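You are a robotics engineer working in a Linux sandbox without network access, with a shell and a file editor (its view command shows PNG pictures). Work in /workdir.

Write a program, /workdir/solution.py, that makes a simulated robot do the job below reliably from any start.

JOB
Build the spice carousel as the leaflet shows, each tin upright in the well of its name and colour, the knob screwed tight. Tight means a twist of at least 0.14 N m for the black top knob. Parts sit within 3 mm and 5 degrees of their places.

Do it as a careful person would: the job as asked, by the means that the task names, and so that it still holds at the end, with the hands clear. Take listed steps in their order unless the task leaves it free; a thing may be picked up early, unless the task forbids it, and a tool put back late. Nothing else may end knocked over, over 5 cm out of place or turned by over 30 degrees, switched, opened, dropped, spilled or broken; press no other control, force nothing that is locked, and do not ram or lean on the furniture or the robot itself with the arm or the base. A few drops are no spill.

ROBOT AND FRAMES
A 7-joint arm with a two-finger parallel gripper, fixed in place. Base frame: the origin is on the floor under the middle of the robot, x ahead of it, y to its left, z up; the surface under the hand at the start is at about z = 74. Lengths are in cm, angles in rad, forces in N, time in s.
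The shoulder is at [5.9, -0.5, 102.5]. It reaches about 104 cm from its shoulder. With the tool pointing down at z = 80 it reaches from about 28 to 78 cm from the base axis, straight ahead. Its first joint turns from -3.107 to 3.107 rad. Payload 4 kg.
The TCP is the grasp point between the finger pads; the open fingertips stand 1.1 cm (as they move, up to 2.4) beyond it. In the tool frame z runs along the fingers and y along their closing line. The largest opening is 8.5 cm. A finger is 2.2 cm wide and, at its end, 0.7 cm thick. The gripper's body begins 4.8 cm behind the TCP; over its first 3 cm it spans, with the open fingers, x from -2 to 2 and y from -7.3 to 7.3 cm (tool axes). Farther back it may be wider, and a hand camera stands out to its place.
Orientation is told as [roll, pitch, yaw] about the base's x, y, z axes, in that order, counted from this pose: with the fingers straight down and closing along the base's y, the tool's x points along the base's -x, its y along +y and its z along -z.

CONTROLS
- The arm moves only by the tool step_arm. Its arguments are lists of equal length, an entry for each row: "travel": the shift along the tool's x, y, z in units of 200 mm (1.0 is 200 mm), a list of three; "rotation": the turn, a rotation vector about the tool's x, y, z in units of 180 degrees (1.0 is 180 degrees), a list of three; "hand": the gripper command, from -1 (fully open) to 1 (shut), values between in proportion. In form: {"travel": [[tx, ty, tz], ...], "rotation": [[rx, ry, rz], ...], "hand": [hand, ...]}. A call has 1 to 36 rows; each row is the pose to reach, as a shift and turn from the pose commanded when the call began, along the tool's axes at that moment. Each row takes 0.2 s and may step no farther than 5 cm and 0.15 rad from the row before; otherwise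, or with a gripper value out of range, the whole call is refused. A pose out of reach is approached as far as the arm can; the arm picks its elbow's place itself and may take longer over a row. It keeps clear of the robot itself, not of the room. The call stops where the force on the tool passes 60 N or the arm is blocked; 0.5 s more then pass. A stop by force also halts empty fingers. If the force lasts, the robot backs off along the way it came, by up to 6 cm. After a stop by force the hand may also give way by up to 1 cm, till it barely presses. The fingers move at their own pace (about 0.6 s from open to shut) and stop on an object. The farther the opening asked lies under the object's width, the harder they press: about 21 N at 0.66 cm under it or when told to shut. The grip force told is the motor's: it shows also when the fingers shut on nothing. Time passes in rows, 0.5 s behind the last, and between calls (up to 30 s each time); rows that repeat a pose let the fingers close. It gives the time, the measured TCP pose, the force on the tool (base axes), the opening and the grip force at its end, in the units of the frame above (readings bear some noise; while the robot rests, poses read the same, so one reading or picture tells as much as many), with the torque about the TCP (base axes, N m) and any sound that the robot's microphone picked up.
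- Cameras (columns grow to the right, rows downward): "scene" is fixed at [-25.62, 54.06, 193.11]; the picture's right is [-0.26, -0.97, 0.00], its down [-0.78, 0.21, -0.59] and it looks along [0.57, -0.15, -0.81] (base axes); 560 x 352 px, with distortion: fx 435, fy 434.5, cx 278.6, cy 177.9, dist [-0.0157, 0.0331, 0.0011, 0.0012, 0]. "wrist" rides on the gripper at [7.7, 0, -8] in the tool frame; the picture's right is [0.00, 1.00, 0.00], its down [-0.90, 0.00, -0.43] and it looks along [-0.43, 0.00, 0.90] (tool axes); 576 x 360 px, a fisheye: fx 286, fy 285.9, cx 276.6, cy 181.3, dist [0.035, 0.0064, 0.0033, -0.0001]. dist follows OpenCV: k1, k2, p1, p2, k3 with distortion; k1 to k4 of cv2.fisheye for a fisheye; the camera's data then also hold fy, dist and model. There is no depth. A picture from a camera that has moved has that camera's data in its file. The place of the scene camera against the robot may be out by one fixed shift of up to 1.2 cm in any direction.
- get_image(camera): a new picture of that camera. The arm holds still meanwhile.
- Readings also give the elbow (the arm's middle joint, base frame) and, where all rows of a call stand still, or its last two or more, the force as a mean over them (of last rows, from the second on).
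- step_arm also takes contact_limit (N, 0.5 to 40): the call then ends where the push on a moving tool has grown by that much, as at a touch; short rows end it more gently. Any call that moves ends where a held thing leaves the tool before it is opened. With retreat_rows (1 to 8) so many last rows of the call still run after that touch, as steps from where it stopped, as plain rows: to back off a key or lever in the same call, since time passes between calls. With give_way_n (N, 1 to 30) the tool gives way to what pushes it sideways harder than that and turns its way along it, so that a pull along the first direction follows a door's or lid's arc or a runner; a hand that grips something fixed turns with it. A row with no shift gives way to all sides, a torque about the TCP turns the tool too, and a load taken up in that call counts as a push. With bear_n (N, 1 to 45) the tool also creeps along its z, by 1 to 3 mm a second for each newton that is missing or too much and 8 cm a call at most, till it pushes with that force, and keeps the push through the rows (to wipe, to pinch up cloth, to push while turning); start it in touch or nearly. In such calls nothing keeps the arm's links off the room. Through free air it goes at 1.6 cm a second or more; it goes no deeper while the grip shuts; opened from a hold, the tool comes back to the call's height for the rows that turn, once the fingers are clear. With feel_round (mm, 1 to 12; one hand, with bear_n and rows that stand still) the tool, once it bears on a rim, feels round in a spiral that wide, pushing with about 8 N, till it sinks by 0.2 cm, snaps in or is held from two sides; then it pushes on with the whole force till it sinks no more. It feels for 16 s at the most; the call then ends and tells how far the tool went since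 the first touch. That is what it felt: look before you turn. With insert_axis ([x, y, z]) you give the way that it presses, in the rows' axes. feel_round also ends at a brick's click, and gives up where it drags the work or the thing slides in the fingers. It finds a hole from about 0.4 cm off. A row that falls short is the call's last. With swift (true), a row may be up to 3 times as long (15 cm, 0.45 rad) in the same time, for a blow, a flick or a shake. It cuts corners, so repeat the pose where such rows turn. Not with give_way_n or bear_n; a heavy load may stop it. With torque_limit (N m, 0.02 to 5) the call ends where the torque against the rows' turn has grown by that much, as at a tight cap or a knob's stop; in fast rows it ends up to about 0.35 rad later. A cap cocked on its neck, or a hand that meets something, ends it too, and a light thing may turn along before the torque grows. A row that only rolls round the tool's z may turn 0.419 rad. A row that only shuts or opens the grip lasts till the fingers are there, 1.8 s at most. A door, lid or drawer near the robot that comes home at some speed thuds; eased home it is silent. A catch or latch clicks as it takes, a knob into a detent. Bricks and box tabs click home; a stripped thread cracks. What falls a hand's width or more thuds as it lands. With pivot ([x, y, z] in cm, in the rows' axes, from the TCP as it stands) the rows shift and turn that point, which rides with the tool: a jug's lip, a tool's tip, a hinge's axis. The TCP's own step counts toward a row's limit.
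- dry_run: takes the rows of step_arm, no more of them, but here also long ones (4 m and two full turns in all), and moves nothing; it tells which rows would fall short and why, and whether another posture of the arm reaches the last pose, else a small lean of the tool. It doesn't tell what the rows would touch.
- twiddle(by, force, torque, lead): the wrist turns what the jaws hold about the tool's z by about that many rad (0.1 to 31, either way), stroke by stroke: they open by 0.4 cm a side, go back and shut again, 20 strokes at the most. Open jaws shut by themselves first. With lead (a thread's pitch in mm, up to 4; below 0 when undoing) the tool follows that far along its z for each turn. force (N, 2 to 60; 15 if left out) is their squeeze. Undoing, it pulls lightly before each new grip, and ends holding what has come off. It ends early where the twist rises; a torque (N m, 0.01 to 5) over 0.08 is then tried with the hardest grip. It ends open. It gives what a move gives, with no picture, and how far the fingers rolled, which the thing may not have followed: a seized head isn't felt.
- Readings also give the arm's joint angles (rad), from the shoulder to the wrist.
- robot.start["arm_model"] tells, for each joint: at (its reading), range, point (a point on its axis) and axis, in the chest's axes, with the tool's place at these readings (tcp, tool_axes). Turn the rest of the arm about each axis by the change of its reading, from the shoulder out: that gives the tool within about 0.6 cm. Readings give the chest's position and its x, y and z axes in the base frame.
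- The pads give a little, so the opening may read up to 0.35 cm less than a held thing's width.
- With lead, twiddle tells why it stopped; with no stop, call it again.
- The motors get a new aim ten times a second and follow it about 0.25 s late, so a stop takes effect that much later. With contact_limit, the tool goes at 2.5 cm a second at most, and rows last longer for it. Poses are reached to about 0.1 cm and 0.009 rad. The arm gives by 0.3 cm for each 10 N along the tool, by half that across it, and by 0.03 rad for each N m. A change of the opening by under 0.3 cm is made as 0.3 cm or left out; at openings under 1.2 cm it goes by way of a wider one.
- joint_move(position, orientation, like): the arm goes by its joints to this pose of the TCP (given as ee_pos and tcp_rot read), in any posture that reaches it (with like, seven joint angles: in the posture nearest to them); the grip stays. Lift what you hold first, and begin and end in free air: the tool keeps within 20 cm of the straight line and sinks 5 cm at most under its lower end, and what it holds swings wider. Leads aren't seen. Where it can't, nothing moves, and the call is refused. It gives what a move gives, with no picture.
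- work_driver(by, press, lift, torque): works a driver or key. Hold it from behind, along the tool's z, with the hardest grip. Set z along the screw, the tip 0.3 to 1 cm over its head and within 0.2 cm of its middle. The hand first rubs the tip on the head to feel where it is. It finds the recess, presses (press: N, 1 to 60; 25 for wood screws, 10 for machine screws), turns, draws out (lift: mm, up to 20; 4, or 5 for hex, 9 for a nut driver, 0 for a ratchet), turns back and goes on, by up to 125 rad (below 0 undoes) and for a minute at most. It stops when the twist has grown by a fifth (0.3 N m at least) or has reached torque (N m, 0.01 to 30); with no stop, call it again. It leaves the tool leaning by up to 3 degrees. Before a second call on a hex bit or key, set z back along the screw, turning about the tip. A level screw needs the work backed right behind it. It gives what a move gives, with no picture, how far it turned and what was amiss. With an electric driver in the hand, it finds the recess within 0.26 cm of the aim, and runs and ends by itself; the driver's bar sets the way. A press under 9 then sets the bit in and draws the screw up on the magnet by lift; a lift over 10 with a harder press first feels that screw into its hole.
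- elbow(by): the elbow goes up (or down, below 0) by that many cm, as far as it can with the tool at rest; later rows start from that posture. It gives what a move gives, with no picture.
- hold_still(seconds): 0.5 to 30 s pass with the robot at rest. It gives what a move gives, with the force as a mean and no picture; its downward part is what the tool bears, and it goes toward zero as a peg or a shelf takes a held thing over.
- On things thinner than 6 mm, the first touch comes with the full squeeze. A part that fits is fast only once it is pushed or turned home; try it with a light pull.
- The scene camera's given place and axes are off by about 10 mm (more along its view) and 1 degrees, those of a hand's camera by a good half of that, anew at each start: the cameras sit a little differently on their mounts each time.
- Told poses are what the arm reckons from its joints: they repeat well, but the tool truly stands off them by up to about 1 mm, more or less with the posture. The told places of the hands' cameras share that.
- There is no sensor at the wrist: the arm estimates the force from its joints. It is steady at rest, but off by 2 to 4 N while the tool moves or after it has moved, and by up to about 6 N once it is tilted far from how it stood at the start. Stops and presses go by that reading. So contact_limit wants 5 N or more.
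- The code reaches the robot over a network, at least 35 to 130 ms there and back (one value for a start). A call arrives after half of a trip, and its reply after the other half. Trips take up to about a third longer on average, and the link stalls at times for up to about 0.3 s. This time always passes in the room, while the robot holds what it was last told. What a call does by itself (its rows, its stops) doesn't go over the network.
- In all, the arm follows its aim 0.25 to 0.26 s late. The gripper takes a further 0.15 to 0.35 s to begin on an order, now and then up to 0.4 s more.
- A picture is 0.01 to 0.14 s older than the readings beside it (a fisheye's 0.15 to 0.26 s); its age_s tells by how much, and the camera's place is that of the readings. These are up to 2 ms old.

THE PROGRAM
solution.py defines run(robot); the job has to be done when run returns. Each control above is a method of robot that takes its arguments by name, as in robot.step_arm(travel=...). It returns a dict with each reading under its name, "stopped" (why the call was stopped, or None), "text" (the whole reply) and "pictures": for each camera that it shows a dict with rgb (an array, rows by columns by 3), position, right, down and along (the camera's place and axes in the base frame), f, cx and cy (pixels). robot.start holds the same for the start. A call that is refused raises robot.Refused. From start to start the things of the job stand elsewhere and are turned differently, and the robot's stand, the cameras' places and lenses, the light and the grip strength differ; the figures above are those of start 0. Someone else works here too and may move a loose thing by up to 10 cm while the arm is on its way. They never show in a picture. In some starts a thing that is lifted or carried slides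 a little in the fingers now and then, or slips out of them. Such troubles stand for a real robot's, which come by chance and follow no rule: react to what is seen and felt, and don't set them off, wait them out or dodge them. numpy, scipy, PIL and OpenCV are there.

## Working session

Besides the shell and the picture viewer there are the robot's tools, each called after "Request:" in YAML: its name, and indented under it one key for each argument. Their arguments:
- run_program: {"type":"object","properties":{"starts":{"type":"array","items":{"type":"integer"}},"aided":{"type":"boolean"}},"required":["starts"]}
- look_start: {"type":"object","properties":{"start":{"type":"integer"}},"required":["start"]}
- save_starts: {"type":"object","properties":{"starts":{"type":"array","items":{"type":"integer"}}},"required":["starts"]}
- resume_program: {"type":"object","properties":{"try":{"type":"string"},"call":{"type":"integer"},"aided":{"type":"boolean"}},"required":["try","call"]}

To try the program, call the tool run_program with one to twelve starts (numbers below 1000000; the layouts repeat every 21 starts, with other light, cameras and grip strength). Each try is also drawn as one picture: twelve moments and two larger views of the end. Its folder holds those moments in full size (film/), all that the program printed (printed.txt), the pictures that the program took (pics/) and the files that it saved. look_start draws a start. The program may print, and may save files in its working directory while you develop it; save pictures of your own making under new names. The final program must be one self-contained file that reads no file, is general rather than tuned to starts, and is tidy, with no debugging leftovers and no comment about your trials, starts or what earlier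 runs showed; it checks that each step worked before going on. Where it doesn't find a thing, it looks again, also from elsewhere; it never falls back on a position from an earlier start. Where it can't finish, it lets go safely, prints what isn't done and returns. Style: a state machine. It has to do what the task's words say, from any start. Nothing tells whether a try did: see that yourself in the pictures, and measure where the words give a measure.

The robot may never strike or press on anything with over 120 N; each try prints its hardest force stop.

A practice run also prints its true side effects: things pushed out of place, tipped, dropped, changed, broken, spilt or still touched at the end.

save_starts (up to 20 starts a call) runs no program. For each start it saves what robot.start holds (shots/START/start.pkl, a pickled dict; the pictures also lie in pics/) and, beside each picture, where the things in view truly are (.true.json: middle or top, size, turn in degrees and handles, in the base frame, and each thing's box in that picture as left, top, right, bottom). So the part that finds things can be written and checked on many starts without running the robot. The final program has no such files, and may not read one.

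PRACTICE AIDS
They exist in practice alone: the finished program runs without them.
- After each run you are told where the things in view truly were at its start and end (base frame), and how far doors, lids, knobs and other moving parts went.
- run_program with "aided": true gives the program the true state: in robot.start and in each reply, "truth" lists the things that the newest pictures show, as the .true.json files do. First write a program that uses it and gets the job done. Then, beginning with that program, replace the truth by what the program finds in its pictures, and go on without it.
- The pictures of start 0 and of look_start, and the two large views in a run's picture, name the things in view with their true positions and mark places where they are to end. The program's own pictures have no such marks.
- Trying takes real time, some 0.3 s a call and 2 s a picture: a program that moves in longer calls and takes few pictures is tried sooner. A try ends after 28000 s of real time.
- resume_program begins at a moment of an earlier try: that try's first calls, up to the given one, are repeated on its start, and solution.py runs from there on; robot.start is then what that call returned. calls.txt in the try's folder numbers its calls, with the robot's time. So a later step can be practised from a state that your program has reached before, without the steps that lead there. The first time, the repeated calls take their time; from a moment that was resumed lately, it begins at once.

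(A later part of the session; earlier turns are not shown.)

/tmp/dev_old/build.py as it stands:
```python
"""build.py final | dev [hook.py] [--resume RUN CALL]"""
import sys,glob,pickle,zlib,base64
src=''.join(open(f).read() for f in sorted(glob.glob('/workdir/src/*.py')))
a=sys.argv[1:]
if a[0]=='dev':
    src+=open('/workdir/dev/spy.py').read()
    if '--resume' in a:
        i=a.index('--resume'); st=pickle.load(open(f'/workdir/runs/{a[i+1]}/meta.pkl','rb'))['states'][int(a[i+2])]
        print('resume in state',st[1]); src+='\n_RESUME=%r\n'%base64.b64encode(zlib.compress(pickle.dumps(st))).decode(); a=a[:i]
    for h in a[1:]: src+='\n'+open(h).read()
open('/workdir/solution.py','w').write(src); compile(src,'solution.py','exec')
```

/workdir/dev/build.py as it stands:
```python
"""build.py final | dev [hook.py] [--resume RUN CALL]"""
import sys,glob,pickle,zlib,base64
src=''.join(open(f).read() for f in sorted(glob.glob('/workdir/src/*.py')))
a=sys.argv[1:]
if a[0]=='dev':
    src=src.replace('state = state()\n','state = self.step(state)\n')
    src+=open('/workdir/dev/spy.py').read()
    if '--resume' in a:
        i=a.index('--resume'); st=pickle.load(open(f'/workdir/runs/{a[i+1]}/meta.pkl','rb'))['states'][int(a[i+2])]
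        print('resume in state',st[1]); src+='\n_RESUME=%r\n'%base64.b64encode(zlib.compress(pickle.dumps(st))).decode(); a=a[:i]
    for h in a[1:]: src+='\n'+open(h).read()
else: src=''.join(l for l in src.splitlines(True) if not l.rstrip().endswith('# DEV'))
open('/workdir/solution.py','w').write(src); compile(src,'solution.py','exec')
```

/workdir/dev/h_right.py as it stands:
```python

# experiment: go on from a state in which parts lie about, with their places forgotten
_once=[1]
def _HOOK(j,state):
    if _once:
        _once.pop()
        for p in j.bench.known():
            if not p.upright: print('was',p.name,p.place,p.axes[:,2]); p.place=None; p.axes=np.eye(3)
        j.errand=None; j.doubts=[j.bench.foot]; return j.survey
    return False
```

```bash
cd /workdir; cat src/g_job.py; cat /tmp/t1.py
```

```text
# ---------------------------------------------------------------- the job

# Where the survey looks: along and across the bench, from the foot.
SURVEY = ((20, 5), (42, 10), (42, -15), (20, -17), (0, -17), (-20, -17), (-42, -15), (-42, 10),
          (-20, 5))
SURVEY_HEIGHT = 40.0
PATIENCE = 7            # setbacks with one part before the job is given up


class Job:
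    """The state machine. Each state is a method that returns the next state.

    find_foot -> calibrate -> survey -> choose -> reach -> grasp -> carry
    -> set_down | thread | seat_tin | screw_knob -> tighten
    -> confirm -> (inspect) -> choose ... -> withdraw
    A state that raises Trouble leads to recover, and from there to carry or to survey.
    """

    def __init__(self, robot):
        self.robot = robot
        self.arm = Arm(robot)
        self.bench = Bench()
        self.pilot = Pilot(self.arm, self.bench)
        self.mount = np.zeros(6)
        self.views = []             # pictures that the next survey uses as well
        self.errand = None
        self.gripping = False
        self.doubts = []            # places where there was trouble, until they are looked over
        self.setbacks = Counter()

    # ---- looking

    def look(self, between_fingers=False):
        """A picture from where the hand is. The fingers are left out, except round a small part."""
        self.arm.follow([self.arm.aim])
        picture = Picture(self.robot.get_image(camera="wrist")["pictures"]["wrist"], self.mount)
        if not between_fingers:
            picture.hide_fingers(self.arm.opening)
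        return picture

    def look_down(self, target, height=SURVEY_HEIGHT, turn=0.0):
        """A picture from above a place; after each setback it is taken from somewhere else."""
        count = sum(self.setbacks.values())
        q = self.pilot.viewpoint(target + 4 * min(count, 1) * heading(2.4 * count), height, turn)
        if self.bench.spread is not None:
            self.pilot.travel(q)
        elif self.arm.swing(q):
            raise Trouble("stopped on the way to a view")
        return self.look()

    def look_at_carousel(self):
        return [self.look_down(self.bench.foot + 6 * heading(turn), SURVEY_HEIGHT + 6)
                for turn in (0, 2.1, 4.2)]

    def sight(self, part, slack):
        """Corrects a part's pose by a look from where the hand is, and gives the picture."""
        picture = self.look(between_fingers=part.kind != "turntable")
        spins = (-0.15, 0.15, -0.3, 0.3) if part.kind == "turntable" else ()
        fit = best_fit([picture], lambda shift: part.moved(shift).outline(),
                       starts_round(np.zeros(3), slack) + [spin * UP for spin in spins])
        print("  sight", part.name, fit.pose.round(2), fit.agreeing, fit.due)  # DEV
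        if fit.share < 0.3:
            raise Trouble(f"the {part.name} is not where it should be")
        part.put(part.moved(fit.pose))
        return picture

    # ---- the part in the hand

    def holding(self):
        return self.gripping and self.arm.opening > self.errand.part.shape.radius

    def held(self):
        """The part in the hand, where it is now."""
        if not self.holding():
            raise Trouble(f"the {self.errand.part.name} has slipped out")
        return self.errand.hold.held(self.errand.part, self.arm.position, self.arm.axes)

    def gap(self):
        """How high the part in the hand is over its target."""
        return self.held().place[2] - self.errand.target.place[2]

    def lower(self, gap, step, limit):
        """Lowers the part to a height over its target; tells whether it met something."""
        return self.arm.rise(gap - self.gap(), step, contact_limit=limit)

    def check_hold(self, picture):
        """Measures how the part sits in the fingers, and allows for it if it has slid or spun."""
        held, hold, axes = self.held(), self.errand.hold, self.arm.axes

        def shifted(aside, rise, spin):
            return replace(held, place=held.place + aside * axes[:, 1] + rise * UP,
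                           axes=held.axes @ about_z(spin))

        spins = (0, -0.15, 0.15, -0.3, 0.3, -0.45, 0.45) if held.kind == "turntable" else (0,)
        fit = best_fit([picture], lambda shift: shifted(*shift).outline(),
                       product((0,), (0, -0.4, -0.8, -1.2, -1.6), spins), spans=(0.25, 0.12))
        print("  hold", held.name, fit.pose.round(2), fit.agreeing, fit.due)  # DEV
        if fit.share < 0.3:
            return False
        aside, rise, spin = fit.pose
        seen = shifted(np.clip(aside, -0.15, 0.15), rise if abs(rise) > 0.4 else 0, spin)
        hold.base, hold.axes = (seen.place - self.arm.position) @ axes, axes.T @ seen.axes
        self.errand.target.axes = self.errand.leave.axes @ hold.axes
        return True

    def check_carousel(self, picture, part):
        """Corrects the carousel's pose by a picture, if the hand and the part leave enough of it."""
        bench = self.bench
        picture.hide_fingers(self.arm.opening)
        picture = picture.without(part.bodies(0.15))
        fit = bench.fit_carousel([picture])
        print("  carousel", (fit.pose - bench.carousel_pose()).round(2), fit.agreeing, fit.due)  # DEV
        if fit.due < 40:
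            return
        if fit.share < 0.25:
            raise Trouble("the carousel is not where it was")
        bench.move_carousel(fit.pose)
        if part.kind == "tin":
            table, _ = bench.top_tier()
            gaps = well_gaps([picture], fit.pose, table.name, table.place[2])
            print("  wells", gaps.round(2))  # DEV
            if gaps[0] > gaps.min() + 0.1:
                raise Trouble("the turntable has spun")

    def let_go(self):
        """Leaves the part at its target and takes the hand straight up."""
        errand = self.errand
        errand.part.put(errand.target)
        if errand.target.fitted:
            errand.part.place = at_height(self.held().place, errand.target.place[2])
        self.gripping = False
        self.arm.set_opening(2 * errand.part.shape.radius + SLACK)
        self.arm.rise(max(errand.leave.rise, 5))

    # ---- states that find things

    def find_foot(self):
        arm = self.arm
        arm.glide(at_height(arm.position, max(arm.position[2], TABLE + 36)))
        ahead = arm.azimuth(self.robot.start["ee_pos"])
        for aside in (0, -0.5, 0.5, -1.0, 1.0, -1.6, 1.6):
            target = at_height(arm.shoulder + 46 * heading(ahead + aside), TABLE)
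            foot = find_foot(self.look_down(target, 54), target, 50)
            if foot is not None:
                self.bench.foot = at_height(foot, TABLE)
                return self.calibrate
        raise Trouble("the foot is not in sight")

    def calibrate(self):
        """Finds out how the camera truly sits on the hand, and where the large things are."""
        bench = self.bench
        pictures = [self.look_down(bench.foot, turn=turn) for turn in (2.1, -2.1, 0.0)]
        poses = find_well_patterns(pictures[-1], bench.foot, 40)[:2]
        if len(poses) < 2:
            raise Trouble("a turntable is not in sight")
        values, miss = calibrate(pictures, bench.foot[:2], poses)
        poses = values[12:].reshape(2, 3)
        matches = {(name, k): match_wells(pictures, poses[k], name) for name in WELLS for k in (0, 1)}
        pale = min((0, 1), key=lambda k: matches["pale", k][0] + matches["dark", 1 - k][0])
        for name, k in (("pale", pale), ("dark", 1 - pale)):
            table = bench.parts[name]
            table.place, table.axes = at_height(poses[k], TABLE), about_z(matches[name, k][1])
        along = bearing(poses[1 - pale] - poses[pale])
        sureness, middle, along = find_leaflet(pictures, values[6:8], along)
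        print("calibrated", miss, sureness, values[:6].round(3), values[6:12].round(2), matches)  # DEV
        if miss > 0.8 or sureness < 0.3:
            raise Trouble("the views of foot, turntables and leaflet do not agree")
        self.mount, bench.foot, self.views = values[:6], at_height(values[6:], TABLE), pictures
        bench.set_leaflet(middle, along)
        for picture in pictures:
            picture.hide_fingers(self.arm.opening)
        return self.survey

    def survey(self):
        """Looks the whole bench over; after trouble also the carousel and the places in doubt."""
        bench, pictures = self.bench, list(self.views)
        pictures += [self.look_down(place) for place in self.doubts]
        pictures += [self.look_down(bench.foot + about_z(bench.along) @ [u, v, 0]) for u, v in SURVEY]
        if self.doubts:
            pictures += self.look_at_carousel()
            for table in (bench.parts[name] for name in WELLS if not bench.parts[name].fitted):
                bench.locate_turntable(pictures, table)
            bench.locate_carousel(pictures)
        bench.locate(pictures)
        self.views, self.doubts = [], []
        missing = [part.name for part in bench.parts.values() if part.place is None]
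        print("  survey", missing, [(p.name, p.place, p.axes[:, 2]) for p in bench.known() if not p.upright or p in bench.pending()])  # DEV
        if missing and self.setbacks["bench"] < 2:
            raise Trouble(f"not found: {', '.join(missing)}")
        bench.spread = bench.spread or Delaunay([part.place[:2] for part in bench.known()])
        return self.choose

    def inspect(self):
        """Checks from above that the wells of the top tier are all filled."""
        self.errand = None
        self.bench.locate_carousel(self.look_at_carousel())
        if any(part.kind == "tin" for part in self.bench.pending()):
            raise Trouble("a well is empty")
        return self.choose

    # ---- states that move parts

    def choose(self):
        """Plans the next errand of the leaflet's first unfinished step."""
        self.errand, parts = None, self.bench.pending()
        if not parts:
            return self.withdraw
        if self.doubts:
            return self.survey
        self.errand = self.pilot.errand([part for part in parts if part.place is not None])
        if self.errand is None:
            raise Trouble(f"the {parts[0].name} is out of sight or out of reach")
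        return self.reach

    def reach(self):
        """Brings the open fingers to just above the height of the tins, over the part."""
        part, hold = self.errand.part, self.errand.hold
        self.arm.set_opening(2 * part.shape.radius + PLAY)
        self.pilot.travel(self.errand.take.above, hold.hand_on(part, HOVER))
        self.arm.glide(*hold.hand_on(part, 6.7 - part.shape.tips * part.upright), step=1.5)
        self.sight(part, 0.4)
        return self.grasp

    def grasp(self):
        arm, part, hold = self.arm, self.errand.part, self.errand.hold
        position, axes = hold.hand_on(part)
        arm.glide(at_height(position, arm.aim[0][2]), axes)
        if arm.glide(position, axes, step=1.0, contact_limit=7):
            raise Trouble("the hand met something on the way down")
        self.sight(part, 0.2)
        position, axes = hold.hand_on(part)
        if apart(position, arm.position) > 0.15:
            arm.glide(position, axes)
        hold.base = (part.place - arm.position) @ arm.axes * [1, 0, 1]
        arm.set_opening(0)
        if abs(arm.opening - 2 * part.shape.radius + 0.05) > 0.35:
            raise Trouble("the grip missed")
        self.gripping = True
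        if part.kind == "knob" and apart(part.place, self.bench.foot) < 1:
            return self.screw_knob
        if arm.rise(HOVER):
            raise Trouble(f"stopped in lifting: {arm.reading['stopped']}")
        return self.carry

    def carry(self):
        """Brings the part to just over its target, and aims it by a look at both."""
        bench, errand = self.bench, self.errand
        part, target, hold, leave = errand.part, errand.target, errand.hold, errand.leave
        self.pilot.travel(leave.above, hold.hand_on(target, leave.rise), (part, hold))
        picture = self.look(between_fingers=part.kind != "turntable")
        square = self.check_hold(picture)
        if not target.fitted:
            return self.set_down
        if not square:
            raise Trouble(f"the {part.name} sits askew in the fingers")
        self.check_carousel(picture, self.held())
        target.place = bench.goal(part).place
        self.arm.glide(*hold.hand_on(target, leave.rise - 0.5))
        return {"tin": self.seat_tin, "knob": self.screw_knob}.get(part.kind, self.thread)

    def set_down(self):
        self.lower(-0.6, 1.0, 6)
        print("  set", round(self.gap(), 2))  # DEV
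        if self.gap() > 1.5:
            self.doubts = [self.arm.position]
        self.let_go()
        return self.choose

    def thread(self):
        """Lowers a bored part over the post and down to its seat."""
        if self.lower(POST_TOP - 1.8 - self.errand.target.place[2], 0.3, 6) and self.holding():
            self.arm.feel_for_hole()
            if self.held().place[2] > POST_TOP - 0.4:
                raise Trouble("the bore did not find the post")
        if self.gap() > 0.3:
            self.lower(-0.7, 0.6, 9)
        print("  seated", round(self.gap(), 2))  # DEV
        if not -0.55 < self.gap() < 1.0:
            raise Trouble(f"the {self.errand.part.name} did not come to rest on its seat")
        self.let_go()
        return self.confirm

    def seat_tin(self):
        if not self.lower(2.0, 1.0, 7):
            self.lower(-0.3, 0.3, 6)
        print("  seated", round(self.gap(), 2))  # DEV
        if 0.45 < self.gap() < 1.6:
            self.arm.feel_for_hole()
            print("  felt", round(self.gap(), 2))  # DEV
        if self.gap() > 0.45:
            raise Trouble("the tin did not go into its well")
        self.let_go()
        return self.confirm

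    def screw_knob(self):
        """Starts the knob on its thread, tries it with a pull, and only then screws it tight."""
        arm = self.arm
        self.lower(0.0, 0.3, 6)
        arm.feel_for_hole()
        arm.roll(1.5, torque_limit=2 * TIGHT)
        caught = arm.rise(1.0, 0.15, contact_limit=8)
        print("  caught", caught, round(self.gap(), 2))  # DEV
        if not caught or self.gap() > THREAD_LENGTH + 0.8:
            arm.roll(-1.5)
            raise Trouble("the knob did not catch the thread")
        arm.rise(-0.15)
        self.errand.part.place = at_height(self.held().place, SEATS["knob"])
        self.gripping = False
        return self.tighten

    def tighten(self):
        """Turns the knob until the twist stands at once, on a fresh grip, at the torque asked for."""
        arm = self.arm
        for _ in range(8):
            arm.note(self.robot.twiddle(by=25, force=20, torque=TIGHT, lead=10 * THREAD_PITCH))
            if "torque" in (arm.reading["stopped"] or "") and arm.reading["fingers rolled"] < 0.5:
                break
        else:
            raise Trouble("the knob does not come tight")
        left = self.errand.hold.held(self.errand.part, arm.position, arm.axes).place[2] - SEATS["knob"]
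        print("  knob left", round(left, 2))  # DEV
        if left > 0.5:
            raise Trouble("the knob has jammed short of its seat")
        arm.set_opening(2 * SHAPES["knob"].radius + PLAY)
        arm.rise(5)
        return self.confirm

    def confirm(self):
        """Checks that the part has stayed in its place, now that the hand has left it."""
        bench, part = self.bench, self.errand.part
        left = part.place
        picture = self.sight(part, 0.3)
        if part.kind != "turntable":
            self.check_carousel(picture, part)
        print("  off", (part.place - left).round(2), (part.place - bench.goal(part).place).round(2))  # DEV
        if apart(part.place, left if part.kind == "turntable" else bench.goal(part).place) > 0.6:
            raise Trouble(f"the {part.name} has not stayed in its place")
        part.fitted = True
        pose = bench.carousel_pose()
        if part.kind != "tin":
            pose[:2] = (left + part.place)[:2] / 2
        bench.move_carousel(pose)
        self.setbacks["bench"] = 0
        tier_done = part.kind == "tin" and bench.pending()[0].kind != "tin"
        return self.inspect if tier_done or part.kind == "knob" else self.choose

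    # ---- states that deal with trouble

    def recover(self):
        """Gets the hand clear. A part that is still held is tried once more, then put back."""
        arm, errand = self.arm, self.errand
        if self.holding():
            near = apart(self.held().place, errand.target.place) < 3
            arm.rise(max(errand.leave.rise - self.gap(), 0) if near else 3)
            if self.setbacks[errand.part.name] % 2 == 0:
                errand.target, errand.leave = copy(errand.part), errand.take
                self.doubts = [errand.part.place]
            return self.carry
        if errand:
            arm.set_opening(max(arm.opening, 2 * errand.part.shape.radius) + SLACK)
        self.doubts = [errand.part.place if errand else arm.position]
        self.errand, self.gripping = None, False
        near_post = self.bench.foot is not None and apart(arm.position, self.bench.foot) < 15
        arm.rise(max((POST_TOP + 8 if near_post else TABLE + 14) - arm.position[2], 0))
        return self.survey if self.mount.any() else self.find_foot

    def withdraw(self):
        """Sets down what is still held, takes the hand clear and tells what is not done."""
        arm = self.arm
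        if self.holding():
            arm.rise(TABLE - self.held().lowest - 0.5, 1.0, contact_limit=6)
            arm.set_opening(arm.opening + SLACK)
        arm.rise(max(POST_TOP + 10 - arm.position[2], 0))
        undone = [name for step in STEPS for name in step if not self.bench.parts[name].fitted]
        print(f"Not done: {', '.join(undone)} not fitted." if undone else "Done: the carousel is built.")

    def run(self, state):
        while state:
            try:
                state = state()
            except (Trouble, self.robot.Refused) as trouble:
                print(f"Trouble in {state.__name__}: {trouble}.")
                subject = self.errand.part.name if self.errand else "bench"
                self.setbacks[subject] += 1
                if state == self.withdraw:
                    return
                state = self.recover if self.setbacks[subject] < PATIENCE else self.withdraw


def run(robot):
    job = Job(robot)
    job.run(job.find_foot)
exec(open('/workdir/dev/ld.py').read())
import sys
for run in sys.argv[1:]:
    ms=metas(run); 
    cal=[m for m in ms if m['state']=='calibrate'][:3]; sur=[m for m in ms if m['state']=='survey'][:9]
    f=[m for m in ms if m['state']=='find_foot'][-1]
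    class R:
        start=pickle.load(open('/workdir/shots/%d/start.pkl'%(int(run.split('start')[1])%21),'rb'))
        class Refused(Exception): pass
    j=Job(R); j.bench.foot=cal[0]['foot']
    q=[pic(m,np.zeros(6)) for m in cal]
    j.look_down=lambda *a,**k:q.pop(0)
    t=time.time(); j.calibrate(); print('cal %.1fs'%(time.time()-t))
    q+=[pic(m,j.mount) for m in sur]
    t=time.time()
    try: j.survey()
    except Trouble as e: print(e)
    print('survey %.1fs'%(time.time()-t))
    nxt=[m for m in ms if m['n']>sur[-1]['n']]
    if nxt:
        old=nxt[0]['parts']
        print({n:round(apart(p.place,old[n][0]),2) for n,p in j.bench.parts.items() if p.place is not None and old[n][0] is not None})
    pickle.dump(j.bench,open(f'/tmp/B_{run}.pkl','wb'))
```

```bash
cd /workdir; cat dev/ld.py; grep -n "self.spot\|self.pending\b\|self.dropped" src/*; python3 dev/build.py dev; python3 /tmp/t1.py 015_start0 023_start5 017_start4 2>&1 | cut -c1-420; sed -n '245,256p' runs/024_start3/calls.txt | cut -c1-200; grep -n "after #250" runs/024_start3/log.txt
```

```text
import glob,pickle,time,os,sys
import numpy as np
np.set_printoptions(precision=2,suppress=True,linewidth=170)
for f in sorted(glob.glob('/workdir/src/*.py')): exec(compile(open(f).read(),f,'exec'))
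def load(d,mount=np.zeros(6)):
    log,truth=pickle.load(open(d+'/log.pkl','rb'))
    return [masked(Picture(p,mount),o['finger_gap']) for t,o,p in log],[t for t,o,p in log],truth
def u8(I): return np.clip(I,0,255).astype(np.uint8)[:,:,::-1].copy()
def sheet(ims,n,name='a'):
    ims=list(ims)
    while len(ims)%n: ims.append(np.zeros_like(ims[0]))
    cv2.imwrite(f'/workdir/v/{name}.png',np.vstack([np.hstack(ims[i:i+n]) for i in range(0,len(ims),n)]))
def metas(run):
    import json
    M=pickle.load(open(f'/workdir/runs/{run}/meta.pkl','rb')); out=[]
    files=sorted(f for f in glob.glob(f'/workdir/runs/{run}/pics/*_wrist.png') if not f.endswith('/000_wrist.png'))
    files=sorted(files,key=lambda f:int(os.path.basename(f).split('_')[0]))[-len(M['meta']):]
    for m,f in zip(M['meta'],files): m['file']=f; out.append(m)
    return out
def masked(p,g): p.hide_fingers(g); return p
def pic(m,mount=None,mask=True):
    d=dict(m['cam'],rgb=cv2.imread(m['file'])[:,:,::-1]); p=Picture(d,m['mount'] if mount is None else mount); return masked(p,m['reading']['finger_gap']) if mask else p
def tool(m): return np.array(m['reading']['ee_pos']),Rotation.from_euler('xyz',m['reading']['tcp_rot']).as_matrix()@AT_REST
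def shown(m):
    I=cv2.imread(m['file']); cv2.putText(I,'%d %s %s'%(m['n'],m['state'],m['part']),(4,16),0,.55,(0,255,255),2); return I
def draw(I,p,c,col=(0,0,255),k=1,o=(0,0)):
    for q in p.pixels(c.centre+c.radius*heading(np.linspace(0,6.283,40))@c.axes.T): cv2.circle(I,tuple(((q-o+.5)*k-.5).round().astype(int)),1 if k>1 else 0,col,-1)
src/e_bench.py:228:        places += [(self.goal(table).place, 1)] if table in self.pending() else []
src/e_bench.py:247:        return floors + ([(self.goal(part).place, 0.8)] if part in self.pending() else [])
src/e_bench.py:316:        for part in self.pending():
calibrated 0.31676506471292104 0.8741233944892883 [ 1.11  0.23 -0.13  0.   -0.    0.  ] [58.22 33.87  0.04  0.02  0.06  0.03] {('pale', 0): (np.float64(0.13782645568593108), np.float64(2.8456239801299645)), ('pale', 1): (np.float64(0.6700965554845412), np.float64(2.887062688992856)), ('dark', 0): (np.float64(0.5600504225270159), np.float64(1.7984264289333662)), ('dark', 1): (np.float64(0.1521703642254382), np.float64
cal 1.1s
  survey [] [('first ring', array([48.34, 23.37, 74.  ]), array([0., 0., 1.]))]
survey 10.5s
{'first ring': 0.0, 'pale': 0.0, 'sleeve': 0.0, 'second ring': 0.0, 'dark': 0.01, 'collar': 0.13, 'knob': 0.18, 'caraway': 0.12, 'mace': 0.12, 'nutmeg': 0.18, 'fennel': 0.0, 'turmeric': 0.0, 'chilli': 0.0, 'mustard': 0.0, 'nigella': 0.0, 'garlic': 0.0, 'cardamom': 0.0, 'ginger': 0.0, 'sumac': 0.0}
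calibrated 0.2553652566054566 0.9601917862892151 [-0.59  0.89  0.05  0.01 -0.   -0.  ] [49.73 19.82  0.02  0.    0.07  0.04] {('pale', 0): (np.float64(0.13161179861788777), np.float64(2.90066060995386)), ('pale', 1): (np.float64(0.6670045431370625), np.float64(2.8418290208173023)), ('dark', 0): (np.float64(0.5632961554672351), np.float64(-0.240932043635933)), ('dark', 1): (np.float64(0.13155262897849831), np.float64(
cal 1.1s
  survey [] [('first ring', array([17.6 , 34.82, 74.  ]), array([0., 0., 1.]))]
survey 10.0s
{'first ring': 0.0, 'pale': 0.0, 'sleeve': 0.12, 'second ring': 0.0, 'dark': 0.0, 'collar': 0.0, 'knob': 0.0, 'caraway': 0.0, 'mace': 0.0, 'nutmeg': 0.0, 'fennel': 0.0, 'chilli': 0.0, 'mustard': 0.0, 'nigella': 0.0, 'garlic': 0.12, 'cardamom': 0.0, 'ginger': 0.0, 'sumac': 0.0}
calibrated 0.23365128404560903 0.9393146634101868 [ 0.19 -0.28 -1.24  0.01  0.   -0.  ] [58.27 33.19  0.03  0.02  0.06  0.03] {('pale', 0): (np.float64(0.13477882420486298), np.float64(2.8830627852693533)), ('pale', 1): (np.float64(0.6811741290986806), np.float64(2.880485665592757)), ('dark', 0): (np.float64(0.5715944769487383), np.float64(-0.2585298683204398)), ('dark', 1): (np.float64(0.16149620323370006), np.float
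cal 1.0s
  survey [] [('first ring', array([44.52, 28.19, 74.  ]), array([0., 0., 1.]))]
survey 10.1s
{'first ring': 0.0, 'pale': 0.08, 'sleeve': 0.0, 'second ring': 0.12, 'dark': 0.09, 'collar': 0.12, 'knob': 0.17, 'caraway': 0.0, 'mace': 0.0, 'nutmeg': 0.0, 'fennel': 0.12, 'turmeric': 0.12, 'chilli': 0.0, 'mustard': 0.0, 'nigella': 0.0, 'garlic': 0.0, 'cardamom': 0.0, 'ginger': 0.12, 'sumac': 0.0}
245 474.4 s joint_move
246 475.2 s step_arm
247 475.4 s get_image
248 479.7 s step_arm
249 480.9 s step_arm
250 482.9 s step_arm
251 486.9 s joint_move
252 490.7 s joint_move
253 491.5 s step_arm
254 491.7 s get_image
255 494.4 s joint_move
256 495.2 s step_arm
251:== choose after #250  395s
```

```bash
cd /workdir; python3 dev/build.py dev dev/h_right.py --resume 024_start3 250
```

```text
resume in state choose
```

Request:
resume_program:
  try: "024_start3"
  call: 250
  aided: true

```text
start 3: the program ran to its end; ended at 2024 s after 771 calls; force stops 0; side effects: none; picture: runs/026_start3/film.png
truly, at the start (base frame, cm): carousel foot middle [43.3, 19.8, 84.3], turned -40.0 degrees; chilli tin middle [70.8, -14.9, 76.7], turned 134.0 degrees; turmeric tin middle [5.0, 53.5, 76.7], turned -123.0 degrees; fennel tin middle [67.4, -9.2, 76.7], turned -180.0 degrees; nutmeg tin middle [17.1, 39.0, 76.7], turned -145.0 degrees; mace tin middle [21.6, 57.3, 76.7], turned -118.0 degrees; caraway tin middle [55.8, 7.5, 76.7], turned -32.0 degrees; pale wooden turntable middle [35.6, 44.9, 75.8], turned -43.0 degrees; white bearing ring middle [45.3, 60.0, 74.5], turned 113.0 degrees; sumac tin middle [16.1, 30.4, 76.7], turned -38.0 degrees; ginger tin middle [57.3, -0.3, 76.7], turned -129.0 degrees; cardamom tin middle [31.3, 31.0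, 76.7], turned 38.0 degrees; garlic tin middle [82.4, 11.2, 76.7], turned -65.0 degrees; nigella tin middle [54.7, -9.7, 76.7], turned -35.0 degrees; mustard tin middle [15.8, 50.0, 76.7], turned -15.0 degrees; dark wooden turntable middle [67.7, 17.2, 75.8], turned -45.0 degrees
truly, at the end (base frame, cm): carousel foot middle [43.3, 19.8, 84.3], turned -40.0 degrees; turmeric tin middle [39.2, 15.7, 80.8], turned 85.0 degrees; fennel tin middle [44.8, 14.1, 80.8], turned -83.0 degrees; nutmeg tin middle [49.0, 18.2, 80.8], turned 77.0 degrees; pale wooden turntable middle [43.3, 19.8, 79.3], turned -105.0 degrees; sumac tin middle [39.7, 15.3, 91.2], turned -91.0 degrees; ginger tin middle [45.4, 14.4, 91.2], turned -54.0 degrees; cardamom tin middle [49.0, 18.9, 91.2], turned -98.0 degrees; garlic tin middle [46.9, 24.3, 91.2], turned 13.0 degrees; nigella tin middle [41.2, 25.1, 91.2], turned 72.0 degrees; mustard tin middle [37.7, 20.7, 91.2], turned 86.0 degrees; dark wooden turntable middle [43.3, 19.8, 89.7], turned -39.0 degrees; brass collar middle [43.3, 19.8, 92.5], turned 165.0 degrees; black top knob middle [43.3, 19.8, 95.3], turned -39.0 degrees
Trouble in reach: the turmeric is not where it should be.
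Done: the carousel is built.
Done in 1475 s, 1020 calls, fitted 19
```

```bash
cd /workdir; grep -v "^   #" runs/026_start3/log.txt | cut -c1-260 | awk '{printf "%s%s", (/^==/ ? "\n" : " ;"), $0}' | grep -v "^== \(grasp\|choose\)" | cut -c1-300 | head -150
```

```text
== survey after #250  1s ;  survey [] [('first ring', array([83.02, -1.65, 74.  ]), array([0., 0., 1.])), ('sleeve', array([62.18, 28.88, 75.2 ]), array([-0.28,  0.96,  0.  ])), ('collar', array([50.46, 43.01, 75.2 ]), array([0.96, 0.29, 0.  ])), ('knob', array([60.75, -7.41, 75.7 ]), 
== reach after #290 ('first ring', 55, '') 95s ;  sight first ring [ 0.03  0.07 -0.  ] 83 83
== carry after #301 ('first ring', 55, '') 118s ;  hold first ring [0.07 0.03 0.  ] 39 82 ;  carousel [0. 0. 0.] 0 0
== thread after #306 ('first ring', 55, '') 125s ;  seated 0.04
== confirm after #311 ('first ring', 55, '') 145s ;  sight first ring [ 0.08 -0.08  0.  ] 66 87 ;  carousel [-0.03 -0.09  0.  ] 29 29 ;  off [ 0.08 -0.08  0.  ] [ 0.01 -0.08  0.  ]
== reach after #313 ('pale', 50, '') 147s ;  sight pale [-0.03  0.01 -0.01] 142 178
== carry after #327 ('pale', 50, '') 166s ;  hold pale [ 0.05  0.05 -0.01] 128 232 ;  carousel [0. 0. 0.] 0 0
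== thread after #332 ('pale', 50, '') 177s ;  seated 0.01
== confirm after #336 ('pale', 50, '') 191s ;  sight pale [ 0.15  0.02 -0.  ] 101 156 ;  off [0.15 0.02 0.  ] [0.15 0.05 0.  ]
== reach after #338 ('caraway', 0, '') 194s ;  sight caraway [ 0.07 -0.02 -0.  ] 47 49
== carry after #350 ('caraway', 0, '') 208s ;  hold caraway [ 0.06 -0.04  0.  ] 39 49 ;  carousel [-0.03  0.01  0.01] 151 196 ;  wells [0.57 0.95 0.94 0.94 0.95 0.83]
== seat_tin after #356 ('caraway', 0, '') 215s ;  seated 0.05
== confirm after #360 ('caraway', 0, '') 222s ;  sight caraway [-0.02 -0.09  0.  ] 39 49 ;  carousel [-0.   -0.02 -0.  ] 178 245 ;  wells [0.31 0.89 0.77 0.71 0.89 0.82] ;  off [-0.02 -0.09  0.  ] [-0.03 -0.03  0.  ]
== reach after #362 ('mace', 60, 'ferry') 225s ;  sight mace [-0.14  0.17  0.  ] 46 47
== carry after #373 ('mace', 60, 'ferry') 240s ;  hold mace [0.13 0.19 0.  ] 42 49
== set_down after #379 ('mace', 60, 'ferry') 252s ;  set -0.14
== reach after #382 ('mace', 0, '') 258s ;  sight mace [0.07 0.01 0.  ] 40 49
== carry after #396 ('mace', 0, '') 273s ;  hold mace [ 0.1  -0.06  0.  ] 35 49 ;  carousel [-0.01 -0.01 -0.  ] 146 184 ;  wells [0.54 0.79 0.91 0.91 0.96 0.88]
== seat_tin after #401 ('mace', 0, '') 279s ;  seated 0.05
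== confirm after #405 ('mace', 0, '') 286s ;  sight mace [-0.06  0.02 -0.  ] 46 49 ;  carousel [-0.01 -0.01  0.  ] 156 205 ;  wells [0.24 0.77 0.87 0.75 0.83 0.87] ;  off [-0.06  0.02  0.  ] [-0.01  0.04  0.  ]
== reach after #407 ('nutmeg', 60, 'ferry') 289s ;  sight nutmeg [ 0.07 -0.06 -0.01] 36 49
== carry after #420 ('nutmeg', 60, 'ferry') 302s ;  hold nutmeg [0.07 0.19 0.  ] 39 49
== set_down after #424 ('nutmeg', 60, 'ferry') 311s ;  set -0.13
== reach after #427 ('nutmeg', 0, '') 319s ;  sight nutmeg [-0.04 -0.09 -0.  ] 39 48
== carry after #439 ('nutmeg', 0, '') 333s ;  hold nutmeg [ 0.03 -0.09 -0.  ] 35 47 ;  carousel [-0.    0.04 -0.  ] 157 195 ;  wells [0.54 0.75 0.79 0.88 0.97 0.95]
== seat_tin after #444 ('nutmeg', 0, '') 341s ;  seated 0.07
== confirm after #448 ('nutmeg', 0, '') 350s ;  sight nutmeg [-0.02  0.04 -0.  ] 36 49 ;  carousel [-0.03  0.03  0.  ] 118 171 ;  wells [0.22 0.76 0.77 0.79 0.88 0.87] ;  off [-0.02  0.04  0.  ] [0.04 0.02 0.  ]
== reach after #450 ('fennel', 0, '') 351s ;  sight fennel [-0.   -0.05  0.  ] 40 49
== carry after #461 ('fennel', 0, '') 363s ;  hold fennel [0.09 0.02 0.  ] 36 48 ;  carousel [ 0.12 -0.06 -0.  ] 174 276 ;  wells [0.11 0.83 0.81 0.66 0.88 0.9 ]
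== seat_tin after #465 ('fennel', 0, '') 369s ;  seated 0.09
== confirm after #469 ('fennel', 0, '') 376s ;  sight fennel [-0.02 -0.09 -0.  ] 41 49 ;  carousel [-0.01 -0.02  0.  ] 166 242 ;  wells [0.09 0.83 0.81 0.66 0.9  0.9 ] ;  off [-0.02 -0.09  0.  ] [ 0.02 -0.04  0.  ]
== reach after #471 ('turmeric', 0, '') 378s ;  sight turmeric [0. 0. 0.] 0 49 ;Trouble in reach: the turmeric is not where it should be.
== recover after #477 ('turmeric', 0, '') 384s
== survey after #479  386s ;  well caraway 0.91 0.54 ;  well mace 0.88 0.47 ;  well nutmeg 0.65 0.38 ;  well fennel 0.81 0 ;  lettered [0.34 0.33] ;  survey [] [('sleeve', array([60.55, 34.31, 75.2 ]), array([ 0.29, -0.96,  0.  ])), ('collar', array([50.45, 43.08, 75.2 ]), array([0.96, 0.29, 0.  ]))
== reach after #518 ('turmeric', 20, '') 479s ;  sight turmeric [-0.11  0.16 -0.  ] 46 49
== carry after #529 ('turmeric', 20, '') 501s ;  hold turmeric [ 0.05 -0.03  0.  ] 34 49 ;  carousel [-0.03 -0.05  0.01] 155 211 ;  wells [0.4  0.92 0.97 0.87 0.89 0.9 ]
== seat_tin after #533 ('turmeric', 20, '') 509s ;  seated 0.09
== confirm after #537 ('turmeric', 20, '') 515s ;  sight turmeric [ 0.01 -0.01 -0.  ] 47 50 ;  carousel [ 0.    0.01 -0.  ] 161 220 ;  wells [0.24 0.92 0.97 0.83 0.88 0.88] ;  off [ 0.01 -0.01  0.  ] [-0.   -0.02  0.  ]
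== reach after #539 ('chilli', 0, '') 520s ;  sight chilli [ 0.01 -0.03  0.  ] 43 49
== carry after #551 ('chilli', 0, '') 536s ;  hold chilli [ 0.02 -0.    0.  ] 36 49 ;  carousel [-0.04  0.1   0.  ] 175 229 ;  wells [0.16 0.9  0.97 0.77 0.86 0.89]
== seat_tin after #557 ('chilli', 0, '') 546s ;  seated 0.09
== confirm after #561 ('chilli', 0, '') 552s ;  sight chilli [-0.04  0.07  0.  ] 41 49 ;  carousel [ 0.   -0.01 -0.  ] 150 199 ;  wells [0.14 0.91 0.97 0.79 0.87 0.9 ] ;  off [-0.04  0.07  0.  ] [-0.03  0.1   0.  ]
== inspect after #563 ('chilli', 0, '') 554s ;  well caraway 0.92 0.53 ;  well mace 0.89 0.48 ;  well nutmeg 0.7 0.37 ;  well fennel 0.8 0 ;  well turmeric 0.91 0.42 ;  well chilli 0.82 0.46
== reach after #572 ('sleeve', 60, 'ferry') 566s ;  sight sleeve [-0.12  0.1  -0.  ] 49 69
== carry after #583 ('sleeve', 60, 'ferry') 582s ;  hold sleeve [ 0.09  0.19 -0.  ] 47 70
== set_down after #588 ('sleeve', 60, 'ferry') 597s ;  set 0.09
== reach after #591 ('sleeve', 30, '') 605s ;  sight sleeve [ 0.16 -0.   -0.  ] 48 74
== carry after #603 ('sleeve', 30, '') 619s ;  hold sleeve [0.07 0.02 0.  ] 53 72 ;  carousel [ 0.04 -0.03  0.  ] 131 158
== thread after #608 ('sleeve', 30, '') 625s ;  seated -0.06
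== confirm after #612 ('sleeve', 30, '') 643s ;  sight sleeve [ 0.04  0.08 -0.  ] 56 78 ;  carousel [ 0.02  0.03 -0.01] 139 161 ;  off [0.04 0.08 0.  ] [-0.05  0.04  0.  ]
== reach after #614 ('second ring', 30, '') 645s ;  sight second ring [ 0.05  0.07 -0.  ] 89 89
== carry after #625 ('second ring', 30, '') 658s ;  hold second ring [ 0.07 -0.2  -0.  ] 59 84 ;  carousel [ 0.06 -0.04  0.  ] 118 137
== thread after #629 ('second ring', 30, '') 663s ;  seated 0.03
== confirm after #633 ('second ring', 30, '') 673s ;  sight second ring [-0.03 -0.01 -0.  ] 71 89 ;  carousel [ 0.01  0.03 -0.  ] 133 162 ;  off [-0.03 -0.01  0.  ] [-0.05 -0.01  0.  ]
== reach after #635 ('dark', 0, '') 674s ;  sight dark [-0.02  0.06 -0.01] 240 343
== carry after #646 ('dark', 0, '') 688s ;  hold dark [ 0.08 -0.05 -0.12] 169 296 ;  carousel [0. 0. 0.] 0 0
== thread after #651 ('dark', 0, '') 698s ;  seated 0.08
== confirm after #655 ('dark', 0, '') 709s ;  sight dark [-0.05 -0.   -0.  ] 276 380 ;  off [-0.05 -0.    0.  ] [-0.07 -0.02  0.  ]
== reach after #657 ('mustard', 60, 'ferry') 711s ;  sight mustard [-0.1   0.   -0.01] 36 49
== carry after #668 ('mustard', 60, 'ferry') 723s ;  hold mustard [ 0.04  0.13 -0.  ] 35 49
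== set_down after #671 ('mustard', 60, 'ferry') 734s ;  set -0.14
== reach after #674 ('mustard', 0, '') 739s ;  sight mustard [ 0.04 -0.02 -0.  ] 35 47
== carry after #686 ('mustard', 0, '') 753s ;  hold mustard [ 0.08 -0.01 -0.  ] 34 47 ;  carousel [-0.02 -0.02 -0.  ] 283 370 ;  wells [0.15 0.46 0.49 0.51 0.51 0.48]
== seat_tin after #690 ('mustard', 0, '') 760s ;  seated 0.1
== confirm after #694 ('mustard', 0, '') 769s ;  sight mustard [-0.15 -0.04 -0.  ] 36 47 ;  carousel [ 0.02  0.01 -0.01] 263 335 ;  wells [0.16 0.47 0.49 0.51 0.51 0.49] ;  off [-0.15 -0.04  0.  ] [-0.12 -0.03  0.  ]
== reach after #696 ('nigella', 90, 'ferry') 772s ;  sight nigella [-0.03  0.12 -0.03] 34 47
== carry after #708 ('nigella', 90, 'ferry') 785s ;  hold nigella [0.08 0.16 0.  ] 23 47
== set_down after #711 ('nigella', 90, 'ferry') 790s ;  set 0.0
== reach after #714 ('nigella', 60, 'ferry') 797s ;  sight nigella [-0.18 -0.12 -0.  ] 48 49
== carry after #725 ('nigella', 60, 'ferry') 811s ;  hold nigella [ 0.1   0.17 -0.  ] 36 49
== set_down after #731 ('nigella', 60, 'ferry') 824s ;  set -0.05
== reach after #734 ('nigella', 0, '') 830s ;  sight nigella [-0.05 -0.01 -0.  ] 46 48
== carry after #746 ('nigella', 0, '') 845s ;  hold nigella [ 0.08 -0.08  0.  ] 36 48 ;  carousel [0.05 0.01 0.  ] 133 188 ;  wells [0.56 0.59 0.68 0.74 0.83 0.74]
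== seat_tin after #752 ('nigella', 0, '') 854s ;  seated 0.07
== confirm after #756 ('nigella', 0, '') 864s ;  sight nigella [-0.17 -0.05 -0.  ] 31 49 ;  carousel [ 0.02 -0.14  0.  ] 114 204 ;  wells [0.29 0.43 0.58 0.57 0.56 0.45] ;  off [-0.17 -0.05  0.  ] [-0.18  0.12  0.  ]
== reach after #758 ('garlic', 60, 'ferry') 867s ;  sight garlic [ 0.07 -0.    0.02] 39 49
== carry after #769 ('garlic', 60, 'ferry') 882s ;  hold garlic [ 0.11  0.27 -0.  ] 37 49
== set_down after #775 ('garlic', 60, 'ferry') 893s ;  set -0.08
== reach after #778 ('garlic', 0, '') 898s ;  sight garlic [0.09 0.01 0.  ] 48 48
== carry after #790 ('garlic', 0, '') 912s ;  hold garlic [ 0.05  0.04 -0.  ] 27 48 ;  carousel [-0.2   0.07 -0.01] 114 193 ;  wells [0.55 0.74 0.58 0.72 0.73 0.8 ]
== seat_tin after #794 ('garlic', 0, '') 917s ;  seated 0.01
== confirm after #798 ('garlic', 0, '') 927s ;  sight garlic [-0.08  0.1  -0.  ] 39 49 ;  carousel [ 0.03  0.04 -0.02] 102 178 ;  wells [0.23 0.56 0.45 0.6  0.55 0.51] ;  off [-0.08  0.1   0.  ] [-0.2   0.11  0.  ]
== reach after #800 ('cardamom', 0, '') 929s ;  sight cardamom [-0.07  0.09  0.  ] 41 48
== carry after #812 ('cardamom', 0, '') 943s ;  hold cardamom [ 0.09 -0.09 -0.  ] 37 48 ;  carousel [-0.03  0.07  0.01] 155 185 ;  wells [0.56 0.88 0.82 0.71 0.72 0.79]
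== seat_tin after #818 ('cardamom', 0, '') 953s ;  seated 0.19
== confirm after #822 ('cardamom', 0, '') 960s ;  sight cardamom [-0.08  0.19 -0.  ] 45 49 ;  carousel [-0.02  0.03  0.01] 143 174 ;  wells [0.24 0.59 0.63 0.58 0.59 0.62] ;  off [-0.08  0.19  0.  ] [-0.09  0.12  0.  ]
== reach after #824 ('ginger', 0, '') 962s ;  sight ginger [ 0.03 -0.01  0.  ] 43 49
== carry after #835 ('ginger', 0, '') 973s ;  hold ginger [ 0.08  0.   -0.  ] 32 49 ;  carousel [ 0.15 -0.12 -0.  ] 171 245 ;  wells [0.15 0.58 0.63 0.62 0.55 0.54]
== seat_tin after #839 ('ginger', 0, '') 978s ;  seated 0.2
== confirm after #843 ('ginger', 0, '') 986s ;  sight ginger [-0.03 -0.16 -0.  ] 38 49 ;  carousel [-0.01 -0.04 -0.  ] 147 209 ;  wells [0.12 0.57 0.61 0.6  0.53 0.52] ;  off [-0.03 -0.16  0.  ] [-0.01 -0.1   0.  ]
== reach after #845 ('sumac', 60, 'ferry') 989s ;  sight sumac [ 0.02 -0.03 -0.02] 43 47
== carry after #857 ('sumac', 60, 'ferry') 1001s ;  hold sumac [0.09 0.15 0.  ] 44 50
== set_down after #863 ('sumac', 60, 'ferry') 1010s ;  set -0.11
== reach after #866 ('sumac', 0, '') 1015s ;  sight sumac [ 0.06 -0.   -0.  ] 44 48
== carry after #878 ('sumac', 0, '') 1027s ;  hold sumac [ 0.07 -0.07  0.  ] 33 47 ;  carousel [-0.1   0.09  0.01] 171 231 ;  wells [0.09 0.57 0.61 0.67 0.59 0.57]
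== seat_tin after #884 ('sumac', 0, '') 1035s ;  seated 0.16
== confirm after #888 ('sumac', 0, '') 1044s ;  sight sumac [-0.1   0.03 -0.  ] 37 49 ;  carousel [ 0.01  0.05 -0.  ] 164 201 ;  wells [0.08 0.55 0.6  0.67 0.6  0.55] ;  off [-0.1   0.03  0.  ] [-0.08  0.04  0.  ]
== inspect after #890 ('sumac', 0, '') 1045s ;  well mustard 0.91 0.46 ;  well nigella 0.66 0.37 ;  well garlic 0.97 0.48 ;  well cardamom 0.91 0 ;  well ginger 0.89 0 ;  well sumac 0.9 0.4
== reach after #899 ('collar', 90, 'ferry') 1055s ;  sight collar [0.05 0.04 0.01] 34 69
== carry after #910 ('collar', 90, 'ferry') 1067s ;  hold collar [0.03 0.01 0.  ] 26 68
== set_down after #913 ('collar', 90, 'ferry') 1074s ;  set -0.03
== reach after #916 ('collar', 60, 'ferry') 1081s ;  sight collar [-0.01  0.07 -0.01] 42 68
== carry after #927 ('collar', 60, 'ferry') 1091s ;  hold collar [ 0.07  0.31 -0.  ] 34 70
== set_down after #933 ('collar', 60, 'ferry') 1102s ;  set -0.04
== reach after #936 ('collar', 0, '') 1107s ;  sight collar [ 0.18  0.04 -0.  ] 49 70
== carry after #949 ('collar', 0, '') 1120s ;  hold collar [ 0.06  0.01 -0.  ] 31 70 ;  carousel [-0.06 -0.01 -0.01] 115 186
== thread after #954 ('collar', 0, '') 1126s ;  seated 0.1
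== confirm after #958 ('collar', 0, '') 1134s ;  sight collar [-0.14 -0.08 -0.  ] 46 70 ;  carousel [-0.04  0.    0.03] 115 193 ;  off [-0.14 -0.08  0.  ] [-0.06 -0.03  0.  ]
== reach after #960 ('knob', 60, 'ferry') 1137s ;  sight knob [ 0.09  0.08 -0.01] 55 83
== carry after #972 ('knob', 60, 'ferry') 1152s ;  hold knob [0.08 0.21 0.  ] 59 83
== set_down after #976 ('knob', 60, 'ferry') 1160s ;  set -0.09
== reach after #979 ('knob', 0, '') 1166s ;  sight knob [ 0.04 -0.02 -0.  ] 56 83
== carry after #992 ('knob', 0, '') 1180s ;  hold knob [0.04 0.04 0.  ] 41 83 ;  carousel [-0.01 -0.01  0.  ] 111 177
== screw_knob after #997 ('knob', 0, '') 1185s ;  caught stopped in row 4: the force on the tool changed by as much as was asked; the commanded pose now lies on the row's line, as far along as the tool got 0.73
== tighten after #1002 ('knob', 0, '') 1220s ;  knob left 0.14
== confirm after #1008 ('knob', 0, '') 1464s ;  sight knob [0.03 0.05 0.  ] 54 83 ;  carousel [ 0.1   0.2  -0.01] 181 217 ;  off [0.03 0.05 0.  ] [-0.09 -0.07  0.  ]
== inspect after #1010 ('knob', 0, '') 1466s ;  well mustard 0.91 0.46 ;  well nigella 0.65 0.37 ;  well garlic 0.97 0.47 ;  well cardamom 0.9 0 ;  well ginger 0.91 0 ;  well sumac 0.89 0.4
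== withdraw after #1019  1475s ;Done: the carousel is built. ;Done in 1475 s, 1020 calls, fitted 19
```

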